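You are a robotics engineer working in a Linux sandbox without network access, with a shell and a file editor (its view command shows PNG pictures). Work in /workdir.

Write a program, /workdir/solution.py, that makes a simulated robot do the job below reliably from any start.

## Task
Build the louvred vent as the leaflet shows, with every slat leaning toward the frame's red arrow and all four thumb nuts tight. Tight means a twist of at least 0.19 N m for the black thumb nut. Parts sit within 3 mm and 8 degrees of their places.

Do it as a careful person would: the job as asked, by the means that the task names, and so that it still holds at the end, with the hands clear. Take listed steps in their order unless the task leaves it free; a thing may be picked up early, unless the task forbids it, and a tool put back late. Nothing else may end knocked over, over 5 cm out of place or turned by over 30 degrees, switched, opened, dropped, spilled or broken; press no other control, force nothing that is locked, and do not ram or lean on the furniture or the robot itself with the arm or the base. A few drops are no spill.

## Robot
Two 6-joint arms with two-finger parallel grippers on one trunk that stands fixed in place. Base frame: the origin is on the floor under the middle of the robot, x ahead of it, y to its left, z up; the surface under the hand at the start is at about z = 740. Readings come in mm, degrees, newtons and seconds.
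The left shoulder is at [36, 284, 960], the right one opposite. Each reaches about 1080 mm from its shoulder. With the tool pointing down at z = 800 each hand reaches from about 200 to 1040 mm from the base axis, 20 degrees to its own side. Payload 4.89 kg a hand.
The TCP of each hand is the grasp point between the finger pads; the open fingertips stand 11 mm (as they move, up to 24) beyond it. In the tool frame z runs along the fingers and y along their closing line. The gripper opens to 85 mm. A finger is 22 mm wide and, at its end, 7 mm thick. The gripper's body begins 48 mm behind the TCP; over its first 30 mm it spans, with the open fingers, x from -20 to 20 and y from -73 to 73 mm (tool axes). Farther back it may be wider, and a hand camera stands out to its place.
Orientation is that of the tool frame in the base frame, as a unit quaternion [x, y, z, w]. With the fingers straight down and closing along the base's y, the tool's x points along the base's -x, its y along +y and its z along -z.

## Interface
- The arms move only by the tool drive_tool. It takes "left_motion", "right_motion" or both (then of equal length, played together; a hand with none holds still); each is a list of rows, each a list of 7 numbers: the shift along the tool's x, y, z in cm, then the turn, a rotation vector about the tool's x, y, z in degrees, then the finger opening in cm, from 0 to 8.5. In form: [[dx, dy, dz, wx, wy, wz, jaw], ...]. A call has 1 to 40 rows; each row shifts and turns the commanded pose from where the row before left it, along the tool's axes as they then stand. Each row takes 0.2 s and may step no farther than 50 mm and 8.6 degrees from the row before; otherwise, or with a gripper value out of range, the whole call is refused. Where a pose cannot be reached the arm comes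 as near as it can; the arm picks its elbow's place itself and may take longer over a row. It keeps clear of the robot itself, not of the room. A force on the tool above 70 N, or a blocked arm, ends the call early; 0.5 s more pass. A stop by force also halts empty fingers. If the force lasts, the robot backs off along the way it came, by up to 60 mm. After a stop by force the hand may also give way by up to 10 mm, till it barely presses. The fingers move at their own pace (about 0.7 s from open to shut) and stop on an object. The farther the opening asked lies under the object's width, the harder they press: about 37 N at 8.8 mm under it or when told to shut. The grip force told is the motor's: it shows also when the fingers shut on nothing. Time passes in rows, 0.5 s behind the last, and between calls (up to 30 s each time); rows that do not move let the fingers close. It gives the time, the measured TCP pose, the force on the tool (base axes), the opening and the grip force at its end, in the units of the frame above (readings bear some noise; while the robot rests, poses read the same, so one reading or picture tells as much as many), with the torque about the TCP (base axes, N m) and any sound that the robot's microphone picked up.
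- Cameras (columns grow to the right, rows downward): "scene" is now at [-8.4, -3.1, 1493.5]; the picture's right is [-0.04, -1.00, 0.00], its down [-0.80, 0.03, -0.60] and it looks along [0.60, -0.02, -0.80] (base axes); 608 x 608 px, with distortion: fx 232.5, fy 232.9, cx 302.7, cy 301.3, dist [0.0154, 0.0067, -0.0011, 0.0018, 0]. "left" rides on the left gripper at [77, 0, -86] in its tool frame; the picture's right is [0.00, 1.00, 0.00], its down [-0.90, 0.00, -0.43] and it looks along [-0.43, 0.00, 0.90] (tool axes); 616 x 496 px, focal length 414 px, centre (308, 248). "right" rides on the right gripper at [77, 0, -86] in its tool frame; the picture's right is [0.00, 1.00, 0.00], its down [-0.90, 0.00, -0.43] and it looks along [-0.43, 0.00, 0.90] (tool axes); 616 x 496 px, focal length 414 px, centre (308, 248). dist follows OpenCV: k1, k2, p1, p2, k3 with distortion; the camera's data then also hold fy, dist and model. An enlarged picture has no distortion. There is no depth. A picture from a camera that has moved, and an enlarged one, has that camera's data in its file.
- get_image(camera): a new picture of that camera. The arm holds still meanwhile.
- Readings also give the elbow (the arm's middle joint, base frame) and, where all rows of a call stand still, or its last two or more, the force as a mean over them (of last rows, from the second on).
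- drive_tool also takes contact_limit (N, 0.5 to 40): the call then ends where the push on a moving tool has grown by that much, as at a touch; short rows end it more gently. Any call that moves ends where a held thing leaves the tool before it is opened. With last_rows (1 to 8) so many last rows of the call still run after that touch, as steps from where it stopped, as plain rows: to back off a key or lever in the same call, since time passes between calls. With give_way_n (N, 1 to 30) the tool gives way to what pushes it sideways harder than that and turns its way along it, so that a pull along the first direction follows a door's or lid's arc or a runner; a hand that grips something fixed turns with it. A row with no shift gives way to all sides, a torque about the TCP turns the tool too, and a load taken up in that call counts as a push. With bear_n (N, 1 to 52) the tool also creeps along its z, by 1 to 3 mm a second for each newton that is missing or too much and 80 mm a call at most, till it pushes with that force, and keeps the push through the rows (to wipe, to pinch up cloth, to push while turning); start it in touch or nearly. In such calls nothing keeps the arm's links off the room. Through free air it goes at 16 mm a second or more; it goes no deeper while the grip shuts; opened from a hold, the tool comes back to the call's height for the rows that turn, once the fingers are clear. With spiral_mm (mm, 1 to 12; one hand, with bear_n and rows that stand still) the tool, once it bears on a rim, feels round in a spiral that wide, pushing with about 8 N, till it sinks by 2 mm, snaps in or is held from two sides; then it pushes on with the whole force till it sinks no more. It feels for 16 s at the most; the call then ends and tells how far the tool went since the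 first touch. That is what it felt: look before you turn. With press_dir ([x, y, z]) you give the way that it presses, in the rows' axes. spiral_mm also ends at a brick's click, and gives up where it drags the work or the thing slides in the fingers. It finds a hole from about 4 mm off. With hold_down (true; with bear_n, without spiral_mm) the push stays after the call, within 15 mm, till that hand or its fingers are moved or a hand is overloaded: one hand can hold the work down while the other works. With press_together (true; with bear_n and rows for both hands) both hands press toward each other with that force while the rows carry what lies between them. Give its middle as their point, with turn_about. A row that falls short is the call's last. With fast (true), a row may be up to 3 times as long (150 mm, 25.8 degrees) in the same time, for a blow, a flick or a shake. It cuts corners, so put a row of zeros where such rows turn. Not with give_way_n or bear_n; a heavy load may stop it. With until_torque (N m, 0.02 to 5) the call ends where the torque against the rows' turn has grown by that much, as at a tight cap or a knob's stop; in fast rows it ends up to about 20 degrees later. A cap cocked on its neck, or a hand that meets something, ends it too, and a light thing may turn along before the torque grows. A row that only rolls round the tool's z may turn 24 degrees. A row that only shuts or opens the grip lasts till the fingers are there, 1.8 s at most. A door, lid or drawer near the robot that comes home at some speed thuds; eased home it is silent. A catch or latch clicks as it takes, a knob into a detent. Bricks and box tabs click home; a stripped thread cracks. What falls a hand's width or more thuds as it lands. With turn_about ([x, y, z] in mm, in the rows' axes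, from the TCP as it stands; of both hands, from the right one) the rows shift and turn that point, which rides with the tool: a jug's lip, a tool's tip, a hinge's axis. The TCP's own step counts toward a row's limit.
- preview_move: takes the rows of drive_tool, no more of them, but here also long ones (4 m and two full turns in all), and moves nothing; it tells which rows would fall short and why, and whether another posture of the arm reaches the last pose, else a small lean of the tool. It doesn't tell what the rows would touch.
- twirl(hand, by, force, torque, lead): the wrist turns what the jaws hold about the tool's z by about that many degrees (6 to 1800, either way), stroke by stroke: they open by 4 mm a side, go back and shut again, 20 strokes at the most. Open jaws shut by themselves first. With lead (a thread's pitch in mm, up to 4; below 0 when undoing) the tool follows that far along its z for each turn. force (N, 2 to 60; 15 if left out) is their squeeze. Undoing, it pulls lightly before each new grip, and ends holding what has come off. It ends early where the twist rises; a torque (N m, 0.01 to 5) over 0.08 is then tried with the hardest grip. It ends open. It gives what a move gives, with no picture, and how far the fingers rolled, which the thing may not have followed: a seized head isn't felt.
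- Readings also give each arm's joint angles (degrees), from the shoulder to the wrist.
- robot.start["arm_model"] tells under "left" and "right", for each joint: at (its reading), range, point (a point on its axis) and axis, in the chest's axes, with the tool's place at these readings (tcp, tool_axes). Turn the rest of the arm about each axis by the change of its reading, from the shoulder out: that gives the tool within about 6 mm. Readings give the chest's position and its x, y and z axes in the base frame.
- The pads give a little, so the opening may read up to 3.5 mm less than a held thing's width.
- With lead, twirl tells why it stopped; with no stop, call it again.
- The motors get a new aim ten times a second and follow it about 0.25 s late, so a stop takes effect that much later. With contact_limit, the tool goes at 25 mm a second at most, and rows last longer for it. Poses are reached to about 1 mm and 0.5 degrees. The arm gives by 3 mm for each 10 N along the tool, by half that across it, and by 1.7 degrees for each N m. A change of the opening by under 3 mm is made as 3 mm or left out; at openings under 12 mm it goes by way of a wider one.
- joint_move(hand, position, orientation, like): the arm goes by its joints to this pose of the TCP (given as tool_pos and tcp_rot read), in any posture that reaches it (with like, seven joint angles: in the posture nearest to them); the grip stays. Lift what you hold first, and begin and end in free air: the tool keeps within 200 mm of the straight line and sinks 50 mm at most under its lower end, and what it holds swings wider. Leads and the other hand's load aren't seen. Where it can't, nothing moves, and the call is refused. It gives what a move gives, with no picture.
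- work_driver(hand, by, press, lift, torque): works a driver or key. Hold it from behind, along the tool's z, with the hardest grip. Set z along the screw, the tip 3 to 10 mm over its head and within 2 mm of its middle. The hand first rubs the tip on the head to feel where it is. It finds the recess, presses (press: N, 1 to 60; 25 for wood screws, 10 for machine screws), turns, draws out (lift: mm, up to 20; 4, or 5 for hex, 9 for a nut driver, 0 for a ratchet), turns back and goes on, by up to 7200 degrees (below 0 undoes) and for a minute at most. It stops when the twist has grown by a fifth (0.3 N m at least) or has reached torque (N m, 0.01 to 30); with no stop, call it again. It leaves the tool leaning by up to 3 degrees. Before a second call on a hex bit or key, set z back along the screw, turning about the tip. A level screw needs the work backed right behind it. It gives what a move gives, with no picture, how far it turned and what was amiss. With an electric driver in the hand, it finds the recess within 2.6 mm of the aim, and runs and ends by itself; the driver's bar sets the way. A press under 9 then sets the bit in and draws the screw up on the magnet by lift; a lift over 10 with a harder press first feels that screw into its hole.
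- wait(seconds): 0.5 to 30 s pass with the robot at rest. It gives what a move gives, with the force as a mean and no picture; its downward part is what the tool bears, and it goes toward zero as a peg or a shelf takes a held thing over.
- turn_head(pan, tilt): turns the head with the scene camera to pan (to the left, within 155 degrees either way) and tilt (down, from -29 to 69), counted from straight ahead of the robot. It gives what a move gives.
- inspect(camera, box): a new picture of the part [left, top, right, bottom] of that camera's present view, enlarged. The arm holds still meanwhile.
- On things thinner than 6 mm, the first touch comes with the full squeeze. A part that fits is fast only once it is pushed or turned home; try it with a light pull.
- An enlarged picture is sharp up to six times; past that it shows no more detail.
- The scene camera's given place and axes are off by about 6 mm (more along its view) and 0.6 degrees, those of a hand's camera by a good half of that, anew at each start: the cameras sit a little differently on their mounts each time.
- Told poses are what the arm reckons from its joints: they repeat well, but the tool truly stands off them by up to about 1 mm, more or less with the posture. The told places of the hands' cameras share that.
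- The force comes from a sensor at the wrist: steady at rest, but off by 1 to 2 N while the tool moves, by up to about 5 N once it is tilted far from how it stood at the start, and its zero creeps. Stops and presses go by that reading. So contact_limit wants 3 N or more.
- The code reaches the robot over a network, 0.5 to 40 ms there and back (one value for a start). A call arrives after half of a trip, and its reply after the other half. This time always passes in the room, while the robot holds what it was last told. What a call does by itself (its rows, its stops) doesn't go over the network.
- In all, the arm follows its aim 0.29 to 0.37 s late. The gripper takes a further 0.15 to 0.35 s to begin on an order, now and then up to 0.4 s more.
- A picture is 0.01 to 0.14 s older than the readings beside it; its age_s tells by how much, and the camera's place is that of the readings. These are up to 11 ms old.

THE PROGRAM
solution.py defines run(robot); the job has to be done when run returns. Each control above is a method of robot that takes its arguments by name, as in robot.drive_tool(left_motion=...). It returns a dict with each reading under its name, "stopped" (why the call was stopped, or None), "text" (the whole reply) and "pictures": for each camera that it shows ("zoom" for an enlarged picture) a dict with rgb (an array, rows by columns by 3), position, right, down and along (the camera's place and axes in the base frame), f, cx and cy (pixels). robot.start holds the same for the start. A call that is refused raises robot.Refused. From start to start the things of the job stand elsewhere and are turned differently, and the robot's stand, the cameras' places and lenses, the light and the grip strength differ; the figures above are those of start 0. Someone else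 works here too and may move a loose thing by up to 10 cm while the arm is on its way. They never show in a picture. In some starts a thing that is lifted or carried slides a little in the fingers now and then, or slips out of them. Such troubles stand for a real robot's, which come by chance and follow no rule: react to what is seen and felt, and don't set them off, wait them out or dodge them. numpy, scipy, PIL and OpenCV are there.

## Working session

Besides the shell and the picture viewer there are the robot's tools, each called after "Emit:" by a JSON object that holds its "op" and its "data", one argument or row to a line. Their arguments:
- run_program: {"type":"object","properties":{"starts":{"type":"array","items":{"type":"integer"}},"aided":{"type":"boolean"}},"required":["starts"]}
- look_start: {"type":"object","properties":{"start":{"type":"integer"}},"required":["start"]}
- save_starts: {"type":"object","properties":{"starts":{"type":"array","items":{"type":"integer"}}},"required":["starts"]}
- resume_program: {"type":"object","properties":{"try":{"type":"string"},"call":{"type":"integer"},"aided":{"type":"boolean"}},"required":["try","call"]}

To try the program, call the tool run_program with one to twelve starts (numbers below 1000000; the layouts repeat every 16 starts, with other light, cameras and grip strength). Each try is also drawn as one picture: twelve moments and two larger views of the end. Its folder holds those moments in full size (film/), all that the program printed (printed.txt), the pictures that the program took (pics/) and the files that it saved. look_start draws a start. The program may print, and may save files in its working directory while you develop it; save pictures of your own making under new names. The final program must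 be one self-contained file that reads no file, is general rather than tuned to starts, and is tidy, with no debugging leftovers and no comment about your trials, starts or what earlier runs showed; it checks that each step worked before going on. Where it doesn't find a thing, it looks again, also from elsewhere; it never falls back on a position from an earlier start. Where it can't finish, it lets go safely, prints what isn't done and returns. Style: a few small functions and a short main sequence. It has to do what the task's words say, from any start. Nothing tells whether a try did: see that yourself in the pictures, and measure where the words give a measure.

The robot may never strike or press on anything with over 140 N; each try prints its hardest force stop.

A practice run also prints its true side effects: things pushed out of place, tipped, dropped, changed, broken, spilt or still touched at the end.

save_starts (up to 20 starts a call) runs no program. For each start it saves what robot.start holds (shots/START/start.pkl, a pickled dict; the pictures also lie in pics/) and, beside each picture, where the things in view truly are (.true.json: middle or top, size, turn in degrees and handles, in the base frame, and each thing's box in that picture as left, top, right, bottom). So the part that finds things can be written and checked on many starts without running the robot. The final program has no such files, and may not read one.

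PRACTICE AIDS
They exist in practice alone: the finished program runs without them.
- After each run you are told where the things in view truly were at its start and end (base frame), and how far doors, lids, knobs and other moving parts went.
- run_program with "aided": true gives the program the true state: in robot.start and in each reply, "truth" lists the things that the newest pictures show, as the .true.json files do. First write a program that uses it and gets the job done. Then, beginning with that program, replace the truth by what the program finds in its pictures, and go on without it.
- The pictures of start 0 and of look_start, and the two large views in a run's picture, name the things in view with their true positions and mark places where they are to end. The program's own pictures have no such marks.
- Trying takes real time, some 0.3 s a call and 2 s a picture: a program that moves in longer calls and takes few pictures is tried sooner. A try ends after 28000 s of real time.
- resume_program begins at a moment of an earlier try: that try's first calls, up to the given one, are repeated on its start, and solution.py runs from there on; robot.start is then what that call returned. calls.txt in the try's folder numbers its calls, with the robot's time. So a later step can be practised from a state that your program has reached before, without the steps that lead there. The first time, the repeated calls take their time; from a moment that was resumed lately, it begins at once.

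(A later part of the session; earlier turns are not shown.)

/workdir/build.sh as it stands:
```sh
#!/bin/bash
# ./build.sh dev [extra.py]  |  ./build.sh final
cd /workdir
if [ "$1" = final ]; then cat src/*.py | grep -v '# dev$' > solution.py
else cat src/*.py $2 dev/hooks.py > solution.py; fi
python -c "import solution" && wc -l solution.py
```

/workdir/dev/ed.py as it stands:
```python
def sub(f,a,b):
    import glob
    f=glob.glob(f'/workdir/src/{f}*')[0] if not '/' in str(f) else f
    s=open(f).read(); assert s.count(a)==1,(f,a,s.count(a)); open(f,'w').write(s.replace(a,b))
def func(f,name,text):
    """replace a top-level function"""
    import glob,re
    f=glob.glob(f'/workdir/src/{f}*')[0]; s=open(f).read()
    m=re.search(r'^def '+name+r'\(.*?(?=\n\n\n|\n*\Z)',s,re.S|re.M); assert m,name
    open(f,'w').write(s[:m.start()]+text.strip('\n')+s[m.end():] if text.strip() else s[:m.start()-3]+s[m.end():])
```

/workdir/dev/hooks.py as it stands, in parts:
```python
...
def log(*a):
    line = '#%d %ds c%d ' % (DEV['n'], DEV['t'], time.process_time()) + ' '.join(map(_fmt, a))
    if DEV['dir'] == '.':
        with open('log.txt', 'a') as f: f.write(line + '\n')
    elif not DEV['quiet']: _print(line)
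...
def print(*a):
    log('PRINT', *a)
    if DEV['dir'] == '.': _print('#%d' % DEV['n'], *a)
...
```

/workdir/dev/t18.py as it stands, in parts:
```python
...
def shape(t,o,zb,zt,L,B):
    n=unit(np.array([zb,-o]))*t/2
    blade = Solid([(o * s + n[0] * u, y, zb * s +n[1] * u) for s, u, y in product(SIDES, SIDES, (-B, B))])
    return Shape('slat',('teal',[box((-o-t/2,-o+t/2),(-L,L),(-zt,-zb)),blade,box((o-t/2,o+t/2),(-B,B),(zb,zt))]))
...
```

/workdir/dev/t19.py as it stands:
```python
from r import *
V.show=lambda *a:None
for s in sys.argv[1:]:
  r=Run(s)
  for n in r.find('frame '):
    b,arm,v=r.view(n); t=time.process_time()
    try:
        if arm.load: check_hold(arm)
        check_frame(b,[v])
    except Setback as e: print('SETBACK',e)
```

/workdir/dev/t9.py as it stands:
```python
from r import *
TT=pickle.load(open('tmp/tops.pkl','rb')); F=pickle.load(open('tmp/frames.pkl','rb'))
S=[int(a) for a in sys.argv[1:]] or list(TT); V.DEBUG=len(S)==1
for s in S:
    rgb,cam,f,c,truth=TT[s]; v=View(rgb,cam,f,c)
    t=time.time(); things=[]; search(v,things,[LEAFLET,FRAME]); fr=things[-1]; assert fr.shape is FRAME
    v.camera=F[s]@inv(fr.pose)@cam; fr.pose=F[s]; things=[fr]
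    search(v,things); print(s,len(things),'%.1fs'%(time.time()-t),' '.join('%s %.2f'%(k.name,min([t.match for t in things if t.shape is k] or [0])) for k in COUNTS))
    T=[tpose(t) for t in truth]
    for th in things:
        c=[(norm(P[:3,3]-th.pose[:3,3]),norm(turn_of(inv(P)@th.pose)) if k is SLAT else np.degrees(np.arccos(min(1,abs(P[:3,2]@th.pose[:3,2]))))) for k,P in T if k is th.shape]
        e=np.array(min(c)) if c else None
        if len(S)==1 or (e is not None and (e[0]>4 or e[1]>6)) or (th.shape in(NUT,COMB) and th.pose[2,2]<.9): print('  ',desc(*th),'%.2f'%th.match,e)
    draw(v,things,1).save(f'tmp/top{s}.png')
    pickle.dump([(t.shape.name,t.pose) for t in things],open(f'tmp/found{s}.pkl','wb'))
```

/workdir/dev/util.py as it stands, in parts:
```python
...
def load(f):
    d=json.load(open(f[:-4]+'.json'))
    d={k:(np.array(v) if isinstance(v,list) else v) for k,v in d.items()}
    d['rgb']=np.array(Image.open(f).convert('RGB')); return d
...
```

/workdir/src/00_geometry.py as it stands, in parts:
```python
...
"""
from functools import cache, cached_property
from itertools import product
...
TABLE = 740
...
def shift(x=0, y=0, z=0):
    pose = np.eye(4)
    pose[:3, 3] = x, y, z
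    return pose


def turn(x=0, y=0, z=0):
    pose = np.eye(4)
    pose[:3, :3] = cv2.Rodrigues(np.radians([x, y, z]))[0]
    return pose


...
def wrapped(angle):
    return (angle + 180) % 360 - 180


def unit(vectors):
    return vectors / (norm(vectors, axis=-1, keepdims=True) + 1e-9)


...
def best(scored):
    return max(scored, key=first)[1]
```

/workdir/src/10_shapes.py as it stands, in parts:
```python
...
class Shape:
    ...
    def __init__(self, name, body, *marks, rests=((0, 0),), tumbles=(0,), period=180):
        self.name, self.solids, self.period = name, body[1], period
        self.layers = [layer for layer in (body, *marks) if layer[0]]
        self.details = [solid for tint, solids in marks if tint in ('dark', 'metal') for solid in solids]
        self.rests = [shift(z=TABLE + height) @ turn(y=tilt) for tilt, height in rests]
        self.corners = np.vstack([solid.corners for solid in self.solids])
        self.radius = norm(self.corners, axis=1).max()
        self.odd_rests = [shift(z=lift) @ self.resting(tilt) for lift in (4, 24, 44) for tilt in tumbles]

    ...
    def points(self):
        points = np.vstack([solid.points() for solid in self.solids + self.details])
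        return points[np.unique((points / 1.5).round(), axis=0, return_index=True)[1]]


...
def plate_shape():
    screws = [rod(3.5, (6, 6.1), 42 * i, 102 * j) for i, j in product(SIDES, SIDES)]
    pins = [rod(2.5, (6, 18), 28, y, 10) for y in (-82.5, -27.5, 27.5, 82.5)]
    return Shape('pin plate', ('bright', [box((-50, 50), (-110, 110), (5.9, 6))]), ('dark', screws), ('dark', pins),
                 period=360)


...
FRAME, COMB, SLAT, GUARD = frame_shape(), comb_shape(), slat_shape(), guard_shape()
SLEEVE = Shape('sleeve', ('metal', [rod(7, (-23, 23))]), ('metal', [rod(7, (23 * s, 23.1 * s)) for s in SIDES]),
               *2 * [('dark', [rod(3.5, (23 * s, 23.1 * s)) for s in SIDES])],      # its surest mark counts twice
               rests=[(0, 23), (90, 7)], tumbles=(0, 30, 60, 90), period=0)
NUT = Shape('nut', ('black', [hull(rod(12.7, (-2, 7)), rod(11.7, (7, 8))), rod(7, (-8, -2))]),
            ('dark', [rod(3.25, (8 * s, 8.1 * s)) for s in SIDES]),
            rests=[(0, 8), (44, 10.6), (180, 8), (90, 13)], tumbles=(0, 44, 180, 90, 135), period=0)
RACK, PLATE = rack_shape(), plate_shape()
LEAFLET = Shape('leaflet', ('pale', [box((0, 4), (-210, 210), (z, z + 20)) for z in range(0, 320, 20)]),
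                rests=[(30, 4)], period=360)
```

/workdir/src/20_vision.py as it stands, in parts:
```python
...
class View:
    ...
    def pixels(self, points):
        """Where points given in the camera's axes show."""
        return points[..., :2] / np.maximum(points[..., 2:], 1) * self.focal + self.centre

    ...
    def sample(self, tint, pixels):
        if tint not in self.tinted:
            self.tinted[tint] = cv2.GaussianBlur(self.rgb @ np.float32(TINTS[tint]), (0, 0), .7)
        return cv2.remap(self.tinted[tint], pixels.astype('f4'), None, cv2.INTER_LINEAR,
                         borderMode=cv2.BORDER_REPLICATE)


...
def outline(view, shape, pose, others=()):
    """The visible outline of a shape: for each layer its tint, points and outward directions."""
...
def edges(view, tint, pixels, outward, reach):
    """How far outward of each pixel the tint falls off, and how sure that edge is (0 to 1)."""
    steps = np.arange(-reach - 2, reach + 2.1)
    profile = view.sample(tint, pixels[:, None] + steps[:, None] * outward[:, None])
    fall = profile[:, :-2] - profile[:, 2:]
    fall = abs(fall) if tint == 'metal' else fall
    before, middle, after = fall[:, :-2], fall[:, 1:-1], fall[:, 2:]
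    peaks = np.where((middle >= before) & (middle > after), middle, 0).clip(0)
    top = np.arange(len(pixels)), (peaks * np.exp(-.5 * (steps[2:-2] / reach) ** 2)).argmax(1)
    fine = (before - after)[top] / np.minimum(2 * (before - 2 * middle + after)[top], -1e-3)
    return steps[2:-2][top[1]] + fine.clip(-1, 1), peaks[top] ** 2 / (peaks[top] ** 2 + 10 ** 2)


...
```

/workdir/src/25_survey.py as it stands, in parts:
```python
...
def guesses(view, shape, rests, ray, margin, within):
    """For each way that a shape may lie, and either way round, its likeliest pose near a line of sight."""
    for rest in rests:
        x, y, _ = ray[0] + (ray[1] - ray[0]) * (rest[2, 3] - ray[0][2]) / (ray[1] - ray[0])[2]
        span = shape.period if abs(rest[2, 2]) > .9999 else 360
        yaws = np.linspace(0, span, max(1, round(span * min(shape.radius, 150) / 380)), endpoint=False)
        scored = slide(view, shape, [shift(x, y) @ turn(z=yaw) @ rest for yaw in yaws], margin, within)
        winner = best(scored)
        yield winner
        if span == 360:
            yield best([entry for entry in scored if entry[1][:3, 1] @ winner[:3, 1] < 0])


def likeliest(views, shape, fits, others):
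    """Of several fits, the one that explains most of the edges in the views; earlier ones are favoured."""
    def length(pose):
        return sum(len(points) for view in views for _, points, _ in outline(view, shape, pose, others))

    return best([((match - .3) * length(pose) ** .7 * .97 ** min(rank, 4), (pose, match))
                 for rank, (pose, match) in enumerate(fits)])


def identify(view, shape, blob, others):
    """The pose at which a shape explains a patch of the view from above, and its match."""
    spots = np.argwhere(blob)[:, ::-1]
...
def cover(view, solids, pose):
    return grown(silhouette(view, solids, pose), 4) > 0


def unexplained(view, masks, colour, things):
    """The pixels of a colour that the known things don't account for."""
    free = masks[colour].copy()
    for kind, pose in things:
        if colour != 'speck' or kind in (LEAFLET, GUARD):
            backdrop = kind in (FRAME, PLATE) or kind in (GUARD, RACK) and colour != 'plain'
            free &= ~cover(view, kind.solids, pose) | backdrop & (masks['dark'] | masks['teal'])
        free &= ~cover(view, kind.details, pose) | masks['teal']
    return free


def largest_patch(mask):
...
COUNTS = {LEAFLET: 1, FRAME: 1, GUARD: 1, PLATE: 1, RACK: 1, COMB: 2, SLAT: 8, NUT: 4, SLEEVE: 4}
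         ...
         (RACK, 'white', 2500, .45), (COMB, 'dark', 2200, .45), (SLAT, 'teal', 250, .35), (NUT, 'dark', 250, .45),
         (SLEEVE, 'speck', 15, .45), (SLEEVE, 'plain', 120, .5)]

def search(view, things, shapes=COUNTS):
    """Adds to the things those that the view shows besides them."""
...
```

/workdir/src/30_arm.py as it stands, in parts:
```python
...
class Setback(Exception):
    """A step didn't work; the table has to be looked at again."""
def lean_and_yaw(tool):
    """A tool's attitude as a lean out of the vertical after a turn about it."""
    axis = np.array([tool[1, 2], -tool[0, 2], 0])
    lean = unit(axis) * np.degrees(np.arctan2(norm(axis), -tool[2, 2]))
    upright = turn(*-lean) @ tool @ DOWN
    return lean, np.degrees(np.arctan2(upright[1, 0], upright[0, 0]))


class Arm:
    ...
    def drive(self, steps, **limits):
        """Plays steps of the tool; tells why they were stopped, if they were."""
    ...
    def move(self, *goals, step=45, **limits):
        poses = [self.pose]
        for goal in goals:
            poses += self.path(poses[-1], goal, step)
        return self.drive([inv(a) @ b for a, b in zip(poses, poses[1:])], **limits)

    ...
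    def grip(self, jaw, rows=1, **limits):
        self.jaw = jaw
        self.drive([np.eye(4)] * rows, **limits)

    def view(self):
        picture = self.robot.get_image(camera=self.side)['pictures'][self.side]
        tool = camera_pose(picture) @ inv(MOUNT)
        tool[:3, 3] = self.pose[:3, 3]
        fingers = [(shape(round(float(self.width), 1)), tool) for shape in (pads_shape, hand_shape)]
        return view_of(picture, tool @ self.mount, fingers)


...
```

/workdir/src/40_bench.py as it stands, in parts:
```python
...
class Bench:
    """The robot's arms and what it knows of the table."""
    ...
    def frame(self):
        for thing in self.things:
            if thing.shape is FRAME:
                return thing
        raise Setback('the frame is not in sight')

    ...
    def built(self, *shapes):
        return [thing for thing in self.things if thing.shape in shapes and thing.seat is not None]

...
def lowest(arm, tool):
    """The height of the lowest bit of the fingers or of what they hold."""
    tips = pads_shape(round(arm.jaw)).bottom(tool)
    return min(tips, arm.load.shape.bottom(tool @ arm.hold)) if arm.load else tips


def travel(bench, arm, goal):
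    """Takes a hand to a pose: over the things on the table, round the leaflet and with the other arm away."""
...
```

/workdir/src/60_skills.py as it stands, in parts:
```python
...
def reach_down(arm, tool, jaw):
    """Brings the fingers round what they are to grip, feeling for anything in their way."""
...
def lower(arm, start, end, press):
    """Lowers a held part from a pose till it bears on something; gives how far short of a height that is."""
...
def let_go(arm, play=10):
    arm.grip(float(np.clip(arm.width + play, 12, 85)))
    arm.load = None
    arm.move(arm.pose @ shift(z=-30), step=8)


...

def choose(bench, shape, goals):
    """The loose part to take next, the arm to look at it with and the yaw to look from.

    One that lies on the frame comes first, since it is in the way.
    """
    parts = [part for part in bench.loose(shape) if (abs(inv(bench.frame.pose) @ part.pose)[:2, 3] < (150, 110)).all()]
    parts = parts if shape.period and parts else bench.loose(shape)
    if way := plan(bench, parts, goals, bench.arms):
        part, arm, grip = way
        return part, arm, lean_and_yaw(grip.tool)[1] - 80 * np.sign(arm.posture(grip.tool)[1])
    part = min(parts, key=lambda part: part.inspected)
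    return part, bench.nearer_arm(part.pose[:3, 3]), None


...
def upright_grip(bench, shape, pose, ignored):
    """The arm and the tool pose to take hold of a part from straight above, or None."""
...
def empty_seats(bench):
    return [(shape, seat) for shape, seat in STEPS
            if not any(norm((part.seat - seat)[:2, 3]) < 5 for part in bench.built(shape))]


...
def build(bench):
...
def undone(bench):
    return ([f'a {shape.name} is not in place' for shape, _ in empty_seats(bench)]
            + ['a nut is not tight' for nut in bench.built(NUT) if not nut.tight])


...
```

View /workdir/tmp/a.png

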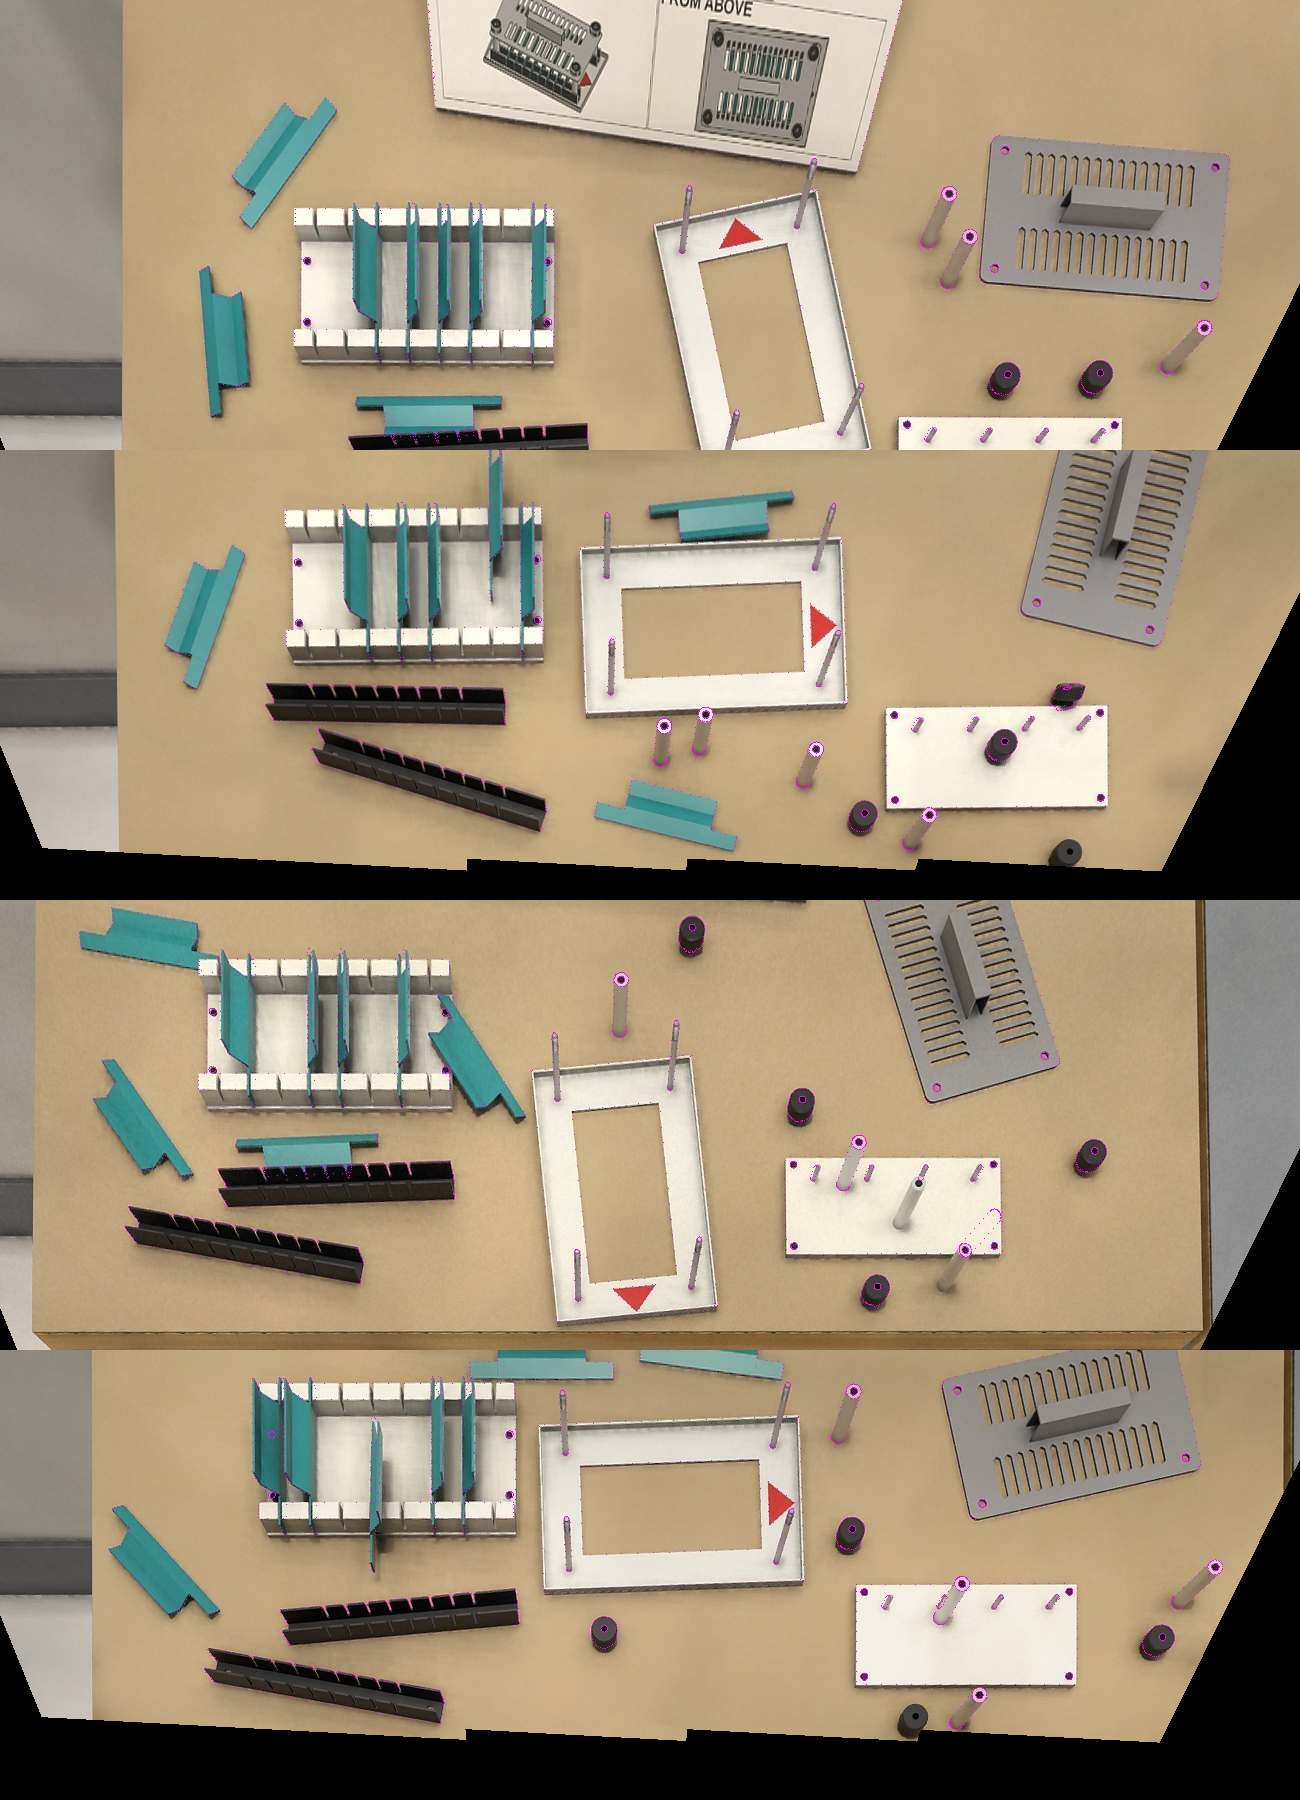

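```bash
cd /workdir && export OMP_NUM_THREADS=1; cat > dev/stat.py <<'EOF'
import re,sys,numpy as np,collections
D=collections.defaultdict(list)
for l in sys.stdin:
    m=re.search(r'c\d+ (frame) .* (\d\.\d\d) frame .*true \[(.*?)\]',l)
    if m: D['frame'].append([*map(float,m[3].split()),float(m[2])])
    m=re.search(r'c\d+ (inspect|last look) (\w+) .*true \[(.*?)\].*\) (\d\.\d\d)',l)
    if m: D[m[1]+' '+m[2]].append([*map(float,m[3].split()),float(m[4])])
for k,a in sorted(D.items()):
    a=np.array(a); print('%-18s n %3d rms'%(k,len(a)),np.sqrt((a[:,:3]**2).mean(0)).round(2),'max',abs(a[:,:3]).max(0),'zmean %.1f'%a[:,2].mean(),'match %.2f min %.2f'%(a[:,3].mean(),a[:,3].min()))
EOF
mv dev/stat.py dev/st.py
(python dev/t19.py 016_start0 > tmp/o1 & python dev/t19.py 016_start7 > tmp/o2; wait); cat tmp/o1 tmp/o2 | python dev/st.py
cd dev; python - <<'EOF'
from ed import *
sub('20','''    profile = view.sample(tint, pixels[:, None] + steps[:, None] * outward[:, None])
    fall = profile[:, :-2] - profile[:, 2:]
    fall = abs(fall) if tint == 'metal' else fall
''','''    spots = pixels[:, None] + steps[:, None] * outward[:, None]
    profiles = np.array([view.sample(mix, spots) for mix in (tint, 'bright')])
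    fall, dimming = profiles[..., :-2] - profiles[..., 2:]
    fall = np.hypot(fall, .7 * dimming) if tint == 'metal' else fall
''')
sub('10',"('dark', screws), ('dark', pins),","('dark', screws), ('metal', pins),")
sub('10',"""        self.details = [solid for tint, solids in marks if tint in ('dark', 'metal') for solid in solids]
""","""        self.holes, self.pins = ([solid for tint, solids in marks if tint == kind for solid in solids]
                                 for kind in ('dark', 'metal'))
""")
sub('10',"self.solids + self.details","self.solids + self.pins")
func('25','unexplained','''
def unexplained(view, masks, colour, things):
    """The pixels of a colour that the known things don't account for."""
    free = masks[colour].copy()
    for kind, pose in things:
        free &= ~cover(view, kind.holes + kind.pins * (colour != 'speck'), pose) | masks['teal']
        if colour != 'speck' or kind in (LEAFLET, GUARD):
            backdrop = kind in (FRAME, PLATE, GUARD, RACK) and colour in ('dark', 'teal')
            free &= ~cover(view, kind.solids, pose) | backdrop
    return free
''')
sub('25',"(SLEEVE, 'speck', 15, .45), (SLEEVE, 'plain', 120, .5)","(SLEEVE, 'speck', 15, .58), (SLEEVE, 'plain', 120, .55)")
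EOF
cd ..; (python dev/t19.py 016_start0 > tmp/o1 & python dev/t19.py 016_start7 > tmp/o2; wait); cat tmp/o1 tmp/o2 | python dev/st.py
(python dev/t9.py 16 18 19 21 22 23 24 > tmp/o1 & python dev/t9.py 26 27 28 29 31 1 4 > tmp/o2; wait); cat tmp/o1 tmp/o2 | grep -v "^   slat" | cut -c1-140
```

```text
frame              n  83 rms [0.41 0.44 0.  ] max [0.8 1.2 0. ] zmean 0.0 match 0.56 min 0.35
frame              n  83 rms [0.41 0.44 0.  ] max [0.8 1.2 0. ] zmean 0.0 match 0.58 min 0.41
16 23 17.3s leaflet 0.82 frame 0.84 guard 0.91 pin plate 0.82 rack 0.63 comb 0.91 slat 0.74 nut 0.62 sleeve 0.83
18 23 17.8s leaflet 0.80 frame 0.89 guard 0.92 pin plate 0.83 rack 0.56 comb 0.91 slat 0.77 nut 0.69 sleeve 0.84
   nut     [ 496.9 -391.1  750.6] yaw  178.4 tilt   44.0 pitch   0.0 0.74 None
19 22 17.7s leaflet 0.76 frame 0.88 guard 0.92 pin plate 0.84 rack 0.73 comb 0.73 slat 0.75 nut 0.68 sleeve 0.71
21 23 16.7s leaflet 0.83 frame 0.86 guard 0.88 pin plate 0.82 rack 0.57 comb 0.88 slat 0.59 nut 0.68 sleeve 0.62
   sleeve  [ 634.6 -447.9  747. ] yaw  -89.1 tilt   90.0 pitch  -0.0 0.64 [ 2.82 89.88]
22 23 17.2s leaflet 0.84 frame 0.87 guard 0.83 pin plate 0.77 rack 0.70 comb 0.84 slat 0.79 nut 0.67 sleeve 0.83
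   sleeve  [ 654.3 -580.7  763. ] yaw   -0.2 tilt   -0.0 pitch   0.0 0.87 [4.21 0.  ]
23 22 17.8s leaflet 0.82 frame 0.87 guard 0.92 pin plate 0.84 rack 0.69 comb 0.88 slat 0.76 nut 0.55 sleeve 0.77
   nut     [ 558.1 -475.3  750.6] yaw   24.3 tilt   44.0 pitch   0.0 0.55 None
24 23 17.5s leaflet 0.91 frame 0.86 guard 0.88 pin plate 0.82 rack 0.56 comb 0.75 slat 0.66 nut 0.72 sleeve 0.86
   sleeve  [837.1 170.5 747. ] yaw  177.0 tilt   90.0 pitch   0.0 0.88 [386.17  90.  ]
26 23 17.7s leaflet 0.89 frame 0.86 guard 0.88 pin plate 0.82 rack 0.67 comb 0.92 slat 0.46 nut 0.72 sleeve 0.82
   sleeve  [ 593.  -276.8  763. ] yaw    0.0 tilt    0.0 pitch   0.0 0.82 [7.43 0.  ]
27 23 19.3s leaflet 0.54 frame 0.86 guard 0.91 pin plate 0.80 rack 0.66 comb 0.92 slat 0.73 nut 0.58 sleeve 0.85
   nut     [ 640.1 -412.6  750.6] yaw -156.5 tilt   44.0 pitch   0.0 0.58 None
28 23 18.4s leaflet 0.86 frame 0.87 guard 0.85 pin plate 0.79 rack 0.66 comb 0.75 slat 0.72 nut 0.74 sleeve 0.78
   sleeve  [ 682.1 -260.2  763. ] yaw   -0.4 tilt    0.0 pitch   0.0 0.87 [7.94 0.  ]
   sleeve  [ 641.7 -317.6  763. ] yaw   -0.1 tilt    0.0 pitch   0.0 0.80 [7.79 0.  ]
29 23 14.8s leaflet 0.84 frame 0.88 guard 0.94 pin plate 0.85 rack 0.66 comb 0.73 slat 0.63 nut 0.71 sleeve 0.81
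31 22 17.2s leaflet 0.84 frame 0.87 guard 0.93 pin plate 0.82 rack 0.59 comb 0.91 slat 0.75 nut 0.70 sleeve 0.86
   sleeve  [ 526.9 -336.5  763. ] yaw    0.0 tilt    0.0 pitch   0.0 0.86 [8.13 0.  ]
1 23 12.0s leaflet 0.85 frame 0.87 guard 0.92 pin plate 0.84 rack 0.68 comb 0.91 slat 0.76 nut 0.72 sleeve 0.77
4 23 11.6s leaflet 0.82 frame 0.89 guard 0.93 pin plate 0.82 rack 0.58 comb 0.92 slat 0.74 nut 0.73 sleeve 0.79
   guard   [ 791.  -322.1  740. ] yaw   -1.6 tilt   -0.0 pitch   0.0 0.93 [4.94 0.01]
   sleeve  [ 685.  -340.4  763. ] yaw    0.2 tilt   -0.0 pitch   0.0 0.88 [4.27 0.  ]
```

```bash
cd /workdir && export OMP_NUM_THREADS=1; python dev/t9.py 24 | grep -i sleeve | cut -c1-140; python - <<'EOF'
from PIL import Image
Image.open('/workdir/tmp/top24.png').crop((230,200,1430,800)).save('/workdir/tmp/a.png')
EOF
```

```text
#0 0s c17 PRINT     sleeve 41 [516.28 147.03 747.  ] 0.14 47
#0 0s c18 PRINT     sleeve 31 [ 659.99 -658.8   763.  ] 0.86 31
#0 0s c18 PRINT     sleeve 29 [ 616.45 -241.38  763.  ] 0.87 29
#0 0s c18 PRINT     sleeve 26 [ 630.67 -154.87  763.  ] 0.83 26
#0 0s c19 PRINT     sleeve 26 [ 593.42 -200.61  763.  ] 0.86 26
#0 0s c19 PRINT     sleeve 22 [ 827.34 -286.79  763.  ] 0.41 22
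#0 0s c19 PRINT     sleeve 18 [ 891.65 -104.99  747.  ] 0.43 30
#0 0s c20 PRINT     sleeve 18 [837.14 170.52 747.  ] 0.88 18
24 23 19.0s leaflet 0.91 frame 0.86 guard 0.88 pin plate 0.82 rack 0.56 comb 0.75 slat 0.66 nut 0.72 sleeve 0.86
   sleeve  [837.1 170.5 747. ] yaw  177.0 tilt   90.0 pitch   0.0 0.88 [386.17  90.  ]
   sleeve  [ 616.4 -241.4  763. ] yaw   -0.4 tilt    0.0 pitch   0.0 0.87 [0.59 0.  ]
   sleeve  [ 660.  -658.8  763. ] yaw   -0.1 tilt    0.0 pitch   0.0 0.86 [0.2 0. ]
   sleeve  [ 593.4 -200.6  763. ] yaw   -0.2 tilt    0.0 pitch   0.0 0.86 [0.74 0.  ]
```

View /workdir/tmp/a.png

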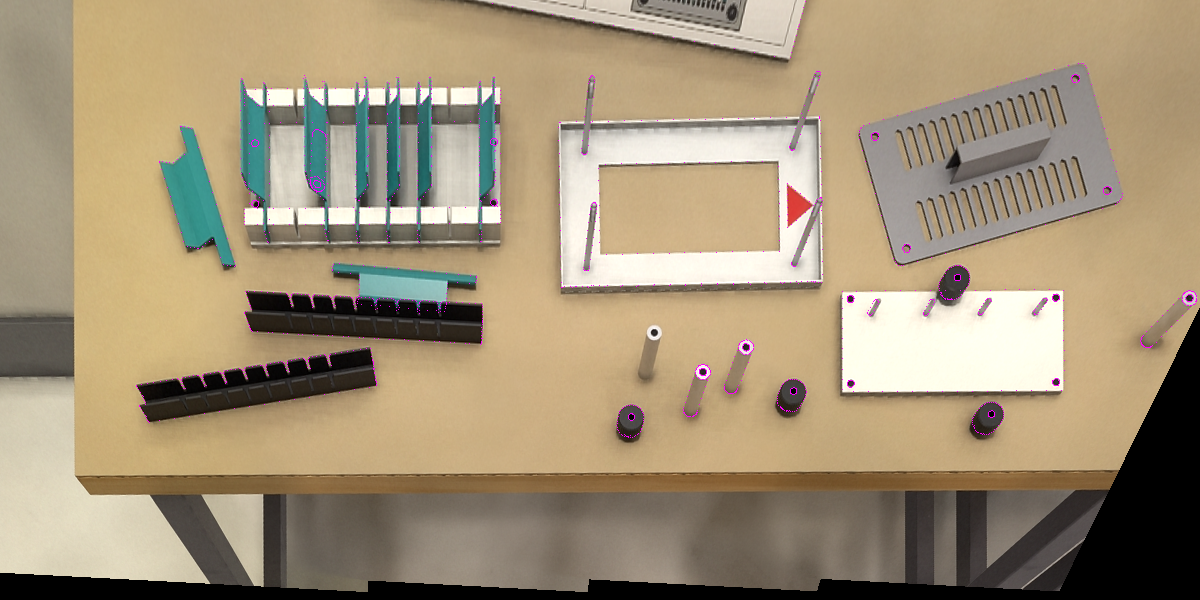

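```bash
cd /workdir/dev; python - <<'EOF'
from ed import *
func('25','likeliest','''
def likeliest(views, shape, fits, others):
    """Of several fits, the one that explains most of the edges in the views; earlier ones are favoured."""
    scored = []
    for rank, (pose, match) in enumerate(fits):
        seen, whole = (sum(len(points) for view in views for _, points, _ in outline(view, shape, pose, hiding))
                       for hiding in (others, ()))
        match *= min(1, 2.5 * seen / (whole + 1))
        scored.append(((match - .3) * seen ** .7 * .97 ** min(rank, 4), (pose, match)))
    return best(scored)
''')
func('60','run','''
def leave(bench):
    """Puts down whatever the hands still hold and takes them clear of the work."""
    for arm in bench.arms:
        for action in set_down, release_here, park:
            if arm.load or action is park:
                with suppress(Setback, bench.robot.Refused):
                    action(bench, arm)


def run(robot):
    bench, stalls = Bench(robot), []
    while undone(bench) and stalls.count(len(undone(bench))) < 8:
        try:
            build(bench)
        except (Setback, robot.Refused) as setback:
            print('Looking again:', setback)
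            stalls.append(len(undone(bench)))
    leave(bench)
    for what, count in Counter(undone(bench)).items():
        print(f'Not done: {count} x {what}.')
    if not undone(bench):
        print('The vent is built and its nuts are tight.')
''')
sub('60',"""f'a {shape.name} is not in place' for""","""f'{shape.name} to put in place' for""")
sub('60',"""['a nut is not tight' for nut in bench.built(NUT) if not nut.tight])""","""['nut to tighten'] * (COUNTS[NUT] - sum(nut.tight for nut in bench.built(NUT))))""")
sub('60','''def choose(bench''','''def release_here(bench, arm):
    """Lowers the held part onto whatever is under it."""
    lower(arm, arm.pose, arm.pose[2, 3] + TABLE - lowest(arm, arm.pose), 2)
    let_go(arm)


def choose(bench''')
sub('00','from functools','from collections import Counter\nfrom contextlib import suppress\nfrom functools')
EOF
cd ..; export OMP_NUM_THREADS=1; (python dev/t9.py 16 19 21 24 > tmp/o1 & python dev/t9.py 26 27 28 4 > tmp/o2; wait); cat tmp/o1 tmp/o2 | grep -v "^   slat" | cut -c1-140; grep -n "twirl" runs/016_start0/log.txt | cut -c1-250 | head -4; python - <<'EOF'
import pickle
c=pickle.load(open('/workdir/runs/016_start0/calls.pkl','rb'))
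t=[x for x in c if x[0]=='twirl']
print(t[2][2]['text'][:1200]); print([ (x[2]['left_wrist_torque'],x[2]['right_wrist_torque']) for x in t[:3]])
EOF
```

```text
16 23 19.3s leaflet 0.82 frame 0.84 guard 0.91 pin plate 0.82 rack 0.63 comb 0.91 slat 0.74 nut 0.62 sleeve 0.83
19 22 19.8s leaflet 0.76 frame 0.88 guard 0.92 pin plate 0.84 rack 0.73 comb 0.73 slat 0.75 nut 0.68 sleeve 0.71
21 23 18.2s leaflet 0.83 frame 0.86 guard 0.88 pin plate 0.82 rack 0.57 comb 0.88 slat 0.59 nut 0.68 sleeve 0.62
   sleeve  [ 634.6 -447.9  747. ] yaw  -89.1 tilt   90.0 pitch  -0.0 0.64 [ 2.82 89.88]
24 23 18.5s leaflet 0.91 frame 0.86 guard 0.88 pin plate 0.82 rack 0.56 comb 0.75 slat 0.66 nut 0.72 sleeve 0.83
26 23 18.0s leaflet 0.89 frame 0.86 guard 0.88 pin plate 0.82 rack 0.67 comb 0.92 slat 0.46 nut 0.72 sleeve 0.82
   sleeve  [ 593.  -276.8  763. ] yaw    0.0 tilt    0.0 pitch   0.0 0.82 [7.43 0.  ]
27 23 20.4s leaflet 0.54 frame 0.86 guard 0.91 pin plate 0.80 rack 0.66 comb 0.92 slat 0.73 nut 0.58 sleeve 0.85
   nut     [ 640.1 -412.6  750.6] yaw -156.5 tilt   44.0 pitch   0.0 0.58 None
28 23 18.3s leaflet 0.86 frame 0.87 guard 0.85 pin plate 0.79 rack 0.66 comb 0.75 slat 0.72 nut 0.74 sleeve 0.78
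   sleeve  [ 682.1 -260.2  763. ] yaw   -0.4 tilt    0.0 pitch   0.0 0.87 [7.94 0.  ]
   sleeve  [ 641.7 -317.6  763. ] yaw   -0.1 tilt    0.0 pitch   0.0 0.80 [7.79 0.  ]
4 23 12.7s leaflet 0.82 frame 0.89 guard 0.93 pin plate 0.82 rack 0.58 comb 0.92 slat 0.74 nut 0.73 sleeve 0.79
   guard   [ 791.  -322.1  740. ] yaw   -1.6 tilt   -0.0 pitch   0.0 0.93 [4.94 0.01]
   sleeve  [ 685.  -340.4  763. ] yaw    0.2 tilt   -0.0 pitch   0.0 0.88 [4.27 0.  ]
384:#505 1014s c116 twirl [ 681.6 -206.   822.8] 1060.00 None 38.4
385:#506 1077s c116 twirl [ 680.8 -205.8  820.7] 900.00 None 38.1
386:#507 1114s c116 twirl [ 680.8 -205.8  820.2] 240.00 the twist at the wrist rose to the torque asked for 38.1
397:#527 1148s c119 twirl [ 681.1 -205.9  819.7] 8.00 the twist at the wrist rose to the torque asked for 37.2
time_s: 1114.5
left_tool_pos: [480.3, 580.1, 1061.0]
left_tcp_rot: [0.001, 1.0, -0.001, -0.003]
left_force: [0.0, 0.0, 0.0]
left_mean force: [-0.04, -0.04, 0.01]
left_wrist_torque: [0.0, 0.03, 0.0]
left_grip_width: 85.2
left_grasp_force: 0.0
left_joint angles: [-38.1, -7.2, 0.0, 108.7, 101.1, 90.1, -38.3]
left_elbow: [21.9, 381.9, 1382.1]
right_tool_pos: [680.8, -205.8, 820.2]
right_tcp_rot: [-0.157, 0.988, 0.0, 0.004]
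right_force: [0.5, -0.6, -0.6]
right_mean force: [0.39, -0.46, -0.64]
right_wrist_torque: [0.12, 0.09, 0.01]
right_grip_width: 38.1
right_grasp_force: 0.0
right_joint angles: [7.3, 34.2, 0.0, 95.4, 130.1, 90.0, -10.9]
right_elbow: [296.1, -382.9, 1311.8]
chest position: [-0.0, 0.1, 960.0]
chest axes: [[1.0, 0.0, 0.0], [0.0, 1.0, 0.0], [0.0, 0.0, 1.0]]
head pan, tilt: [-0.1, 47.9]
fingers rolled: 240.0
strokes: 4
stopped: the twist at the wrist rose to the torque asked for
[([0.02, 0.0, 0.0], [-0.02, -0.1, 0.03]), ([0.02, 0.06, 0.0], [-0.02, 0.06, 0.01]), ([0.0, 0.03, 0.0], [0.12, 0.09, 0.01])]
```

```bash
cd /workdir && cat > dev/x2.py <<'EOF'


# ---- dev: forced drops on the starts in STRESS, torque measurement on the others
import os, re
STRESS = (19, 22, 23, 26, 27, 28, 29, 31, 16, 18, 21, 24)
START = int((re.findall(r'start(\d+)', os.getcwd()) or [0])[-1])
_rng = np.random.default_rng(START + 1000); _dropped = set()
_pick = pick
def pick(bench, arm, part, grip, views):
    _pick(bench, arm, part, grip, views)
    step = len(empty_seats(bench))
    if START in STRESS and step not in _dropped:
        _dropped.add(step)
        if part.shape is not SLAT or _rng.random() < .5:
            up = _rng.uniform(5, 75)
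            arm.move(shift(z=up) @ arm.pose, step=24)
            if up > 60: arm.move(shift(*unit(bench.frame.pose[:2, 3] - arm.pose[:2, 3]) * _rng.uniform(0, 70)) @ arm.pose @ turn(z=_rng.uniform(-15, 15)))
            log('FORCED DROP', part.shape.name, up)
            arm.grip(float(arm.width + 14)); arm.grip(0)
            raise Setback('forced drop')
def _twist_test(bench):
    for nut in bench.built(NUT)[:2]:
        arm, tool = upright_grip(bench, *nut, nut)
        arm.jaw = 50; travel(bench, arm, shift(z=40) @ tool); reach_down(arm, tool, 36); arm.grip(0); arm.grip(0, rows=3)
        y0, t0, out = lean_and_yaw(arm.pose)[1], arm.torque[2], []
        for _ in range(10):
            arm.drive([turn(z=.5), np.eye(4), np.eye(4)]); out.append('%.1f:%.2f' % (wrapped(y0 - lean_and_yaw(arm.pose)[1]), arm.torque[2] - t0))
            if abs(arm.torque[2] - t0) > .3: break
        log('TWIST', ' '.join(out)); let_go(arm, 14)
_build = build
def build(bench):
    global tighten
    if START in STRESS: tighten = lambda bench, nut: setattr(nut, 'tight', True)
    _build(bench)
    if START not in STRESS: _twist_test(bench)
EOF
./build.sh dev dev/x2.py
```

```text
1564 solution.py
```

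Emit:
{"op": "run_program", "data": {
  "starts": [5,11,19],
  "aided": true
}}

```text
start 5: the program ran to its end; ended at 1809 s after 642 calls; force stops 0; side effects: none; picture: runs/017_start5/film.png
truly, at the start (base frame, mm): vent frame middle [725.0, -26.0, 771.0], turned -89.0 degrees; slotted comb middle [563.0, 231.0, 750.0], turned 92.0 degrees; slotted comb middle [625.0, 243.0, 750.0], turned -86.0 degrees; louvre slat middle [775.0, 377.0, 769.0], turned 90.0 degrees; louvre slat middle [775.0, 347.0, 769.0], turned 90.0 degrees; louvre slat middle [862.0, 303.0, 767.0], turned -92.0 degrees; louvre slat middle [775.0, 273.0, 769.0], turned -90.0 degrees; louvre slat middle [717.0, 482.0, 744.0], turned 49.0 degrees; louvre slat middle [503.0, 199.0, 744.0], turned -174.0 degrees; louvre slat middle [896.0, -51.0, 744.0], turned 24.0 degrees; louvre slat middle [775.0, 153.0, 769.0], turned -90.0 degrees; spacer sleeve middle [637.0, -449.0, 746.0], turned 1.0 degrees; spacer sleeve middle [614.0, -23.0, 763.0], turned 22.0 degrees; spacer sleeve middle [859.0, -161.0, 763.0], turned 151.0 degrees; spacer sleeve middle [681.0, -323.0, 763.0], turned -159.0 degrees; finger guard middle [824.0, -312.0, 751.0], turned -95.0 degrees
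truly, at the end (base frame, mm): vent frame middle [725.0, -26.0, 771.0], turned -89.0 degrees; slotted comb middle [783.0, -24.0, 752.0], turned 91.0 degrees; slotted comb middle [667.0, -27.0, 752.0], turned -89.0 degrees; louvre slat middle [724.0, -1.0, 768.0], turned -88.0 degrees; louvre slat middle [724.0, 20.0, 768.0], turned -88.0 degrees; louvre slat middle [725.0, -43.0, 768.0], turned -88.0 degrees; louvre slat middle [724.0, -22.0, 768.0], turned -88.0 degrees; louvre slat middle [726.0, -64.0, 768.0], turned -88.0 degrees; louvre slat middle [726.0, -106.0, 768.0], turned -88.0 degrees; louvre slat middle [727.0, -85.0, 768.0], turned -88.0 degrees; louvre slat middle [724.0, 41.0, 768.0], turned -88.0 degrees; spacer sleeve middle [781.0, 80.0, 767.0], turned 24.0 degrees; spacer sleeve middle [670.0, -130.0, 767.0], turned -102.0 degrees; spacer sleeve middle [664.0, 78.0, 767.0], turned -7.0 degrees; finger guard middle [726.0, -25.0, 801.0], turned 91.0 degrees; black thumb nut middle [785.0, -128.0, 800.0], turned 180.0 degrees
#75 Looking again: the fingers met something on their way down
#642 The vent is built and its nuts are tight.

start 11: the program ran to its end; ended at 2328 s after 839 calls; force stops 0; side effects: none; picture: runs/017_start11/film.png
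truly, at the start (base frame, mm): vent frame middle [867.0, -40.0, 771.0], turned -90.0 degrees; slotted comb middle [654.0, -3.0, 750.0], turned -93.0 degrees; slotted comb middle [731.0, 246.0, 750.0], turned -74.0 degrees; louvre slat middle [826.0, 509.0, 744.0], turned 94.0 degrees; louvre slat middle [875.0, 347.0, 769.0], turned 90.0 degrees; louvre slat middle [974.0, 136.0, 757.0], turned 98.0 degrees; louvre slat middle [875.0, 273.0, 769.0], turned -90.0 degrees; louvre slat middle [627.0, 354.0, 744.0], turned 170.0 degrees; louvre slat middle [875.0, 213.0, 769.0], turned -90.0 degrees; louvre slat middle [875.0, 183.0, 769.0], turned -90.0 degrees; louvre slat middle [1045.0, 362.0, 744.0], turned 91.0 degrees; spacer sleeve middle [793.0, -257.0, 763.0], turned -71.0 degrees; spacer sleeve middle [796.0, -425.0, 763.0], turned 72.0 degrees; spacer sleeve middle [774.0, -486.0, 763.0], turned -128.0 degrees; spacer sleeve middle [620.0, -358.0, 763.0], turned 136.0 degrees; finger guard middle [913.0, -383.0, 751.0], turned 85.0 degrees
truly, at the end (base frame, mm): vent frame middle [815.0, -41.0, 771.0], turned -91.0 degrees; slotted comb middle [757.0, -40.0, 752.0], turned 89.0 degrees; slotted comb middle [873.0, -42.0, 752.0], turned -91.0 degrees; louvre slat middle [814.0, -37.0, 768.0], turned -91.0 degrees; louvre slat middle [816.0, 5.0, 768.0], turned -91.0 degrees; louvre slat middle [813.0, -121.0, 768.0], turned -91.0 degrees; louvre slat middle [817.0, 26.0, 768.0], turned -91.0 degrees; louvre slat middle [815.0, -58.0, 768.0], turned -91.0 degrees; louvre slat middle [815.0, -16.0, 768.0], turned -91.0 degrees; louvre slat middle [813.0, -100.0, 768.0], turned -91.0 degrees; louvre slat middle [814.0, -79.0, 768.0], turned -91.0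 degrees; spacer sleeve middle [875.0, 61.0, 767.0], turned -34.0 degrees; spacer sleeve middle [759.0, 64.0, 767.0], turned 6.0 degrees; spacer sleeve middle [754.0, -144.0, 767.0], turned -71.0 degrees; finger guard middle [815.0, -40.0, 801.0], turned -91.0 degrees; black thumb nut middle [759.0, 64.0, 800.0], turned -65.0 degrees
#219 Looking again: a slat had to be set down on its way
#319 Looking again: a slat had to be set down on its way
#440 Looking again: the sleeve does not go in
#839 The vent is built and its nuts are tight.

start 19: the program ran to its end; ended at 2215 s after 1314 calls; force stops 0; side effects: none; picture: runs/017_start19/film.png
truly, at the start (base frame, mm): vent frame middle [631.0, -165.0, 771.0], turned 12.0 degrees; slotted comb middle [449.0, 202.0, 750.0], turned 83.0 degrees; slotted comb middle [520.0, 121.0, 750.0], turned -87.0 degrees; louvre slat middle [812.0, 315.0, 744.0], turned 54.0 degrees; louvre slat middle [628.0, 365.0, 744.0], turned -85.0 degrees; louvre slat middle [675.0, 217.0, 769.0], turned 90.0 degrees; louvre slat middle [675.0, 173.0, 769.0], turned -90.0 degrees; louvre slat middle [675.0, 143.0, 769.0], turned -90.0 degrees; louvre slat middle [675.0, 113.0, 769.0], turned -90.0 degrees; louvre slat middle [555.0, 163.0, 744.0], turned -179.0 degrees; louvre slat middle [675.0, 53.0, 769.0], turned -90.0 degrees; spacer sleeve middle [610.0, -568.0, 763.0], turned 17.0 degrees; spacer sleeve middle [414.0, -438.0, 763.0], turned 163.0 degrees; spacer sleeve middle [733.0, -330.0, 763.0], turned 49.0 degrees; spacer sleeve middle [693.0, -349.0, 763.0], turned -112.0 degrees; finger guard middle [754.0, -504.0, 751.0], turned -94.0 degrees
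truly, at the end (base frame, mm): vent frame middle [631.0, -165.0, 771.0], turned 12.0 degrees; slotted comb middle [644.0, -222.0, 752.0], turned 12.0 degrees; slotted comb middle [619.0, -109.0, 752.0], turned -168.0 degrees; louvre slat middle [648.0, -162.0, 768.0], turned 12.0 degrees; louvre slat middle [669.0, -157.0, 768.0], turned 12.0 degrees; louvre slat middle [628.0, -166.0, 768.0], turned 12.0 degrees; louvre slat middle [710.0, -149.0, 768.0], turned 12.0 degrees; louvre slat middle [607.0, -170.0, 768.0], turned 12.0 degrees; louvre slat middle [566.0, -180.0, 768.0], turned 12.0 degrees; louvre slat middle [690.0, -153.0, 768.0], turned 12.0 degrees; louvre slat middle [587.0, -174.0, 768.0], turned 12.0 degrees; spacer sleeve middle [518.0, -131.0, 767.0], turned -145.0 degrees; spacer sleeve middle [542.0, -244.0, 767.0], turned 138.0 degrees; finger guard middle [632.0, -165.0, 801.0], turned 12.0 degrees; black thumb nut middle [542.0, -244.0, 806.0], turned 96.0 degrees; black thumb nut middle [517.0, -130.0, 806.0], turned 162.0 degrees
#57 Looking again: forced drop
#113 Looking again: forced drop
#198 Looking again: forced drop
#261 Looking again: forced drop
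#387 Looking again: forced drop
#441 Looking again: forced drop
#495 Looking again: forced drop
#529 Looking again: a slat had to be set down on its way
#585 Looking again: forced drop
#655 Looking again: forced drop
#708 Looking again: forced drop
#772 Looking again: the sleeve does not go in
#838 Looking again: forced drop
#892 Looking again: forced drop
#948 Looking again: forced drop
#998 Looking again: the fingers met something on their way down
#1021 Looking again: the fingers met something on their way down
#1045 Looking again: forced drop
#1097 Looking again: forced drop
#1146 Looking again: the fingers met something on their way down
#1166 Looking again: the fingers met something on their way down
#1185 Looking again: the fingers met something on their way down
#1204 Looking again: the fingers met something on their way down
#1223 Looking again: the fingers met something on their way down
#1247 Looking again: forced drop
#1282 Looking again: a nut had to be set down on its way
#1314 The vent is built and its nuts are tight.
```

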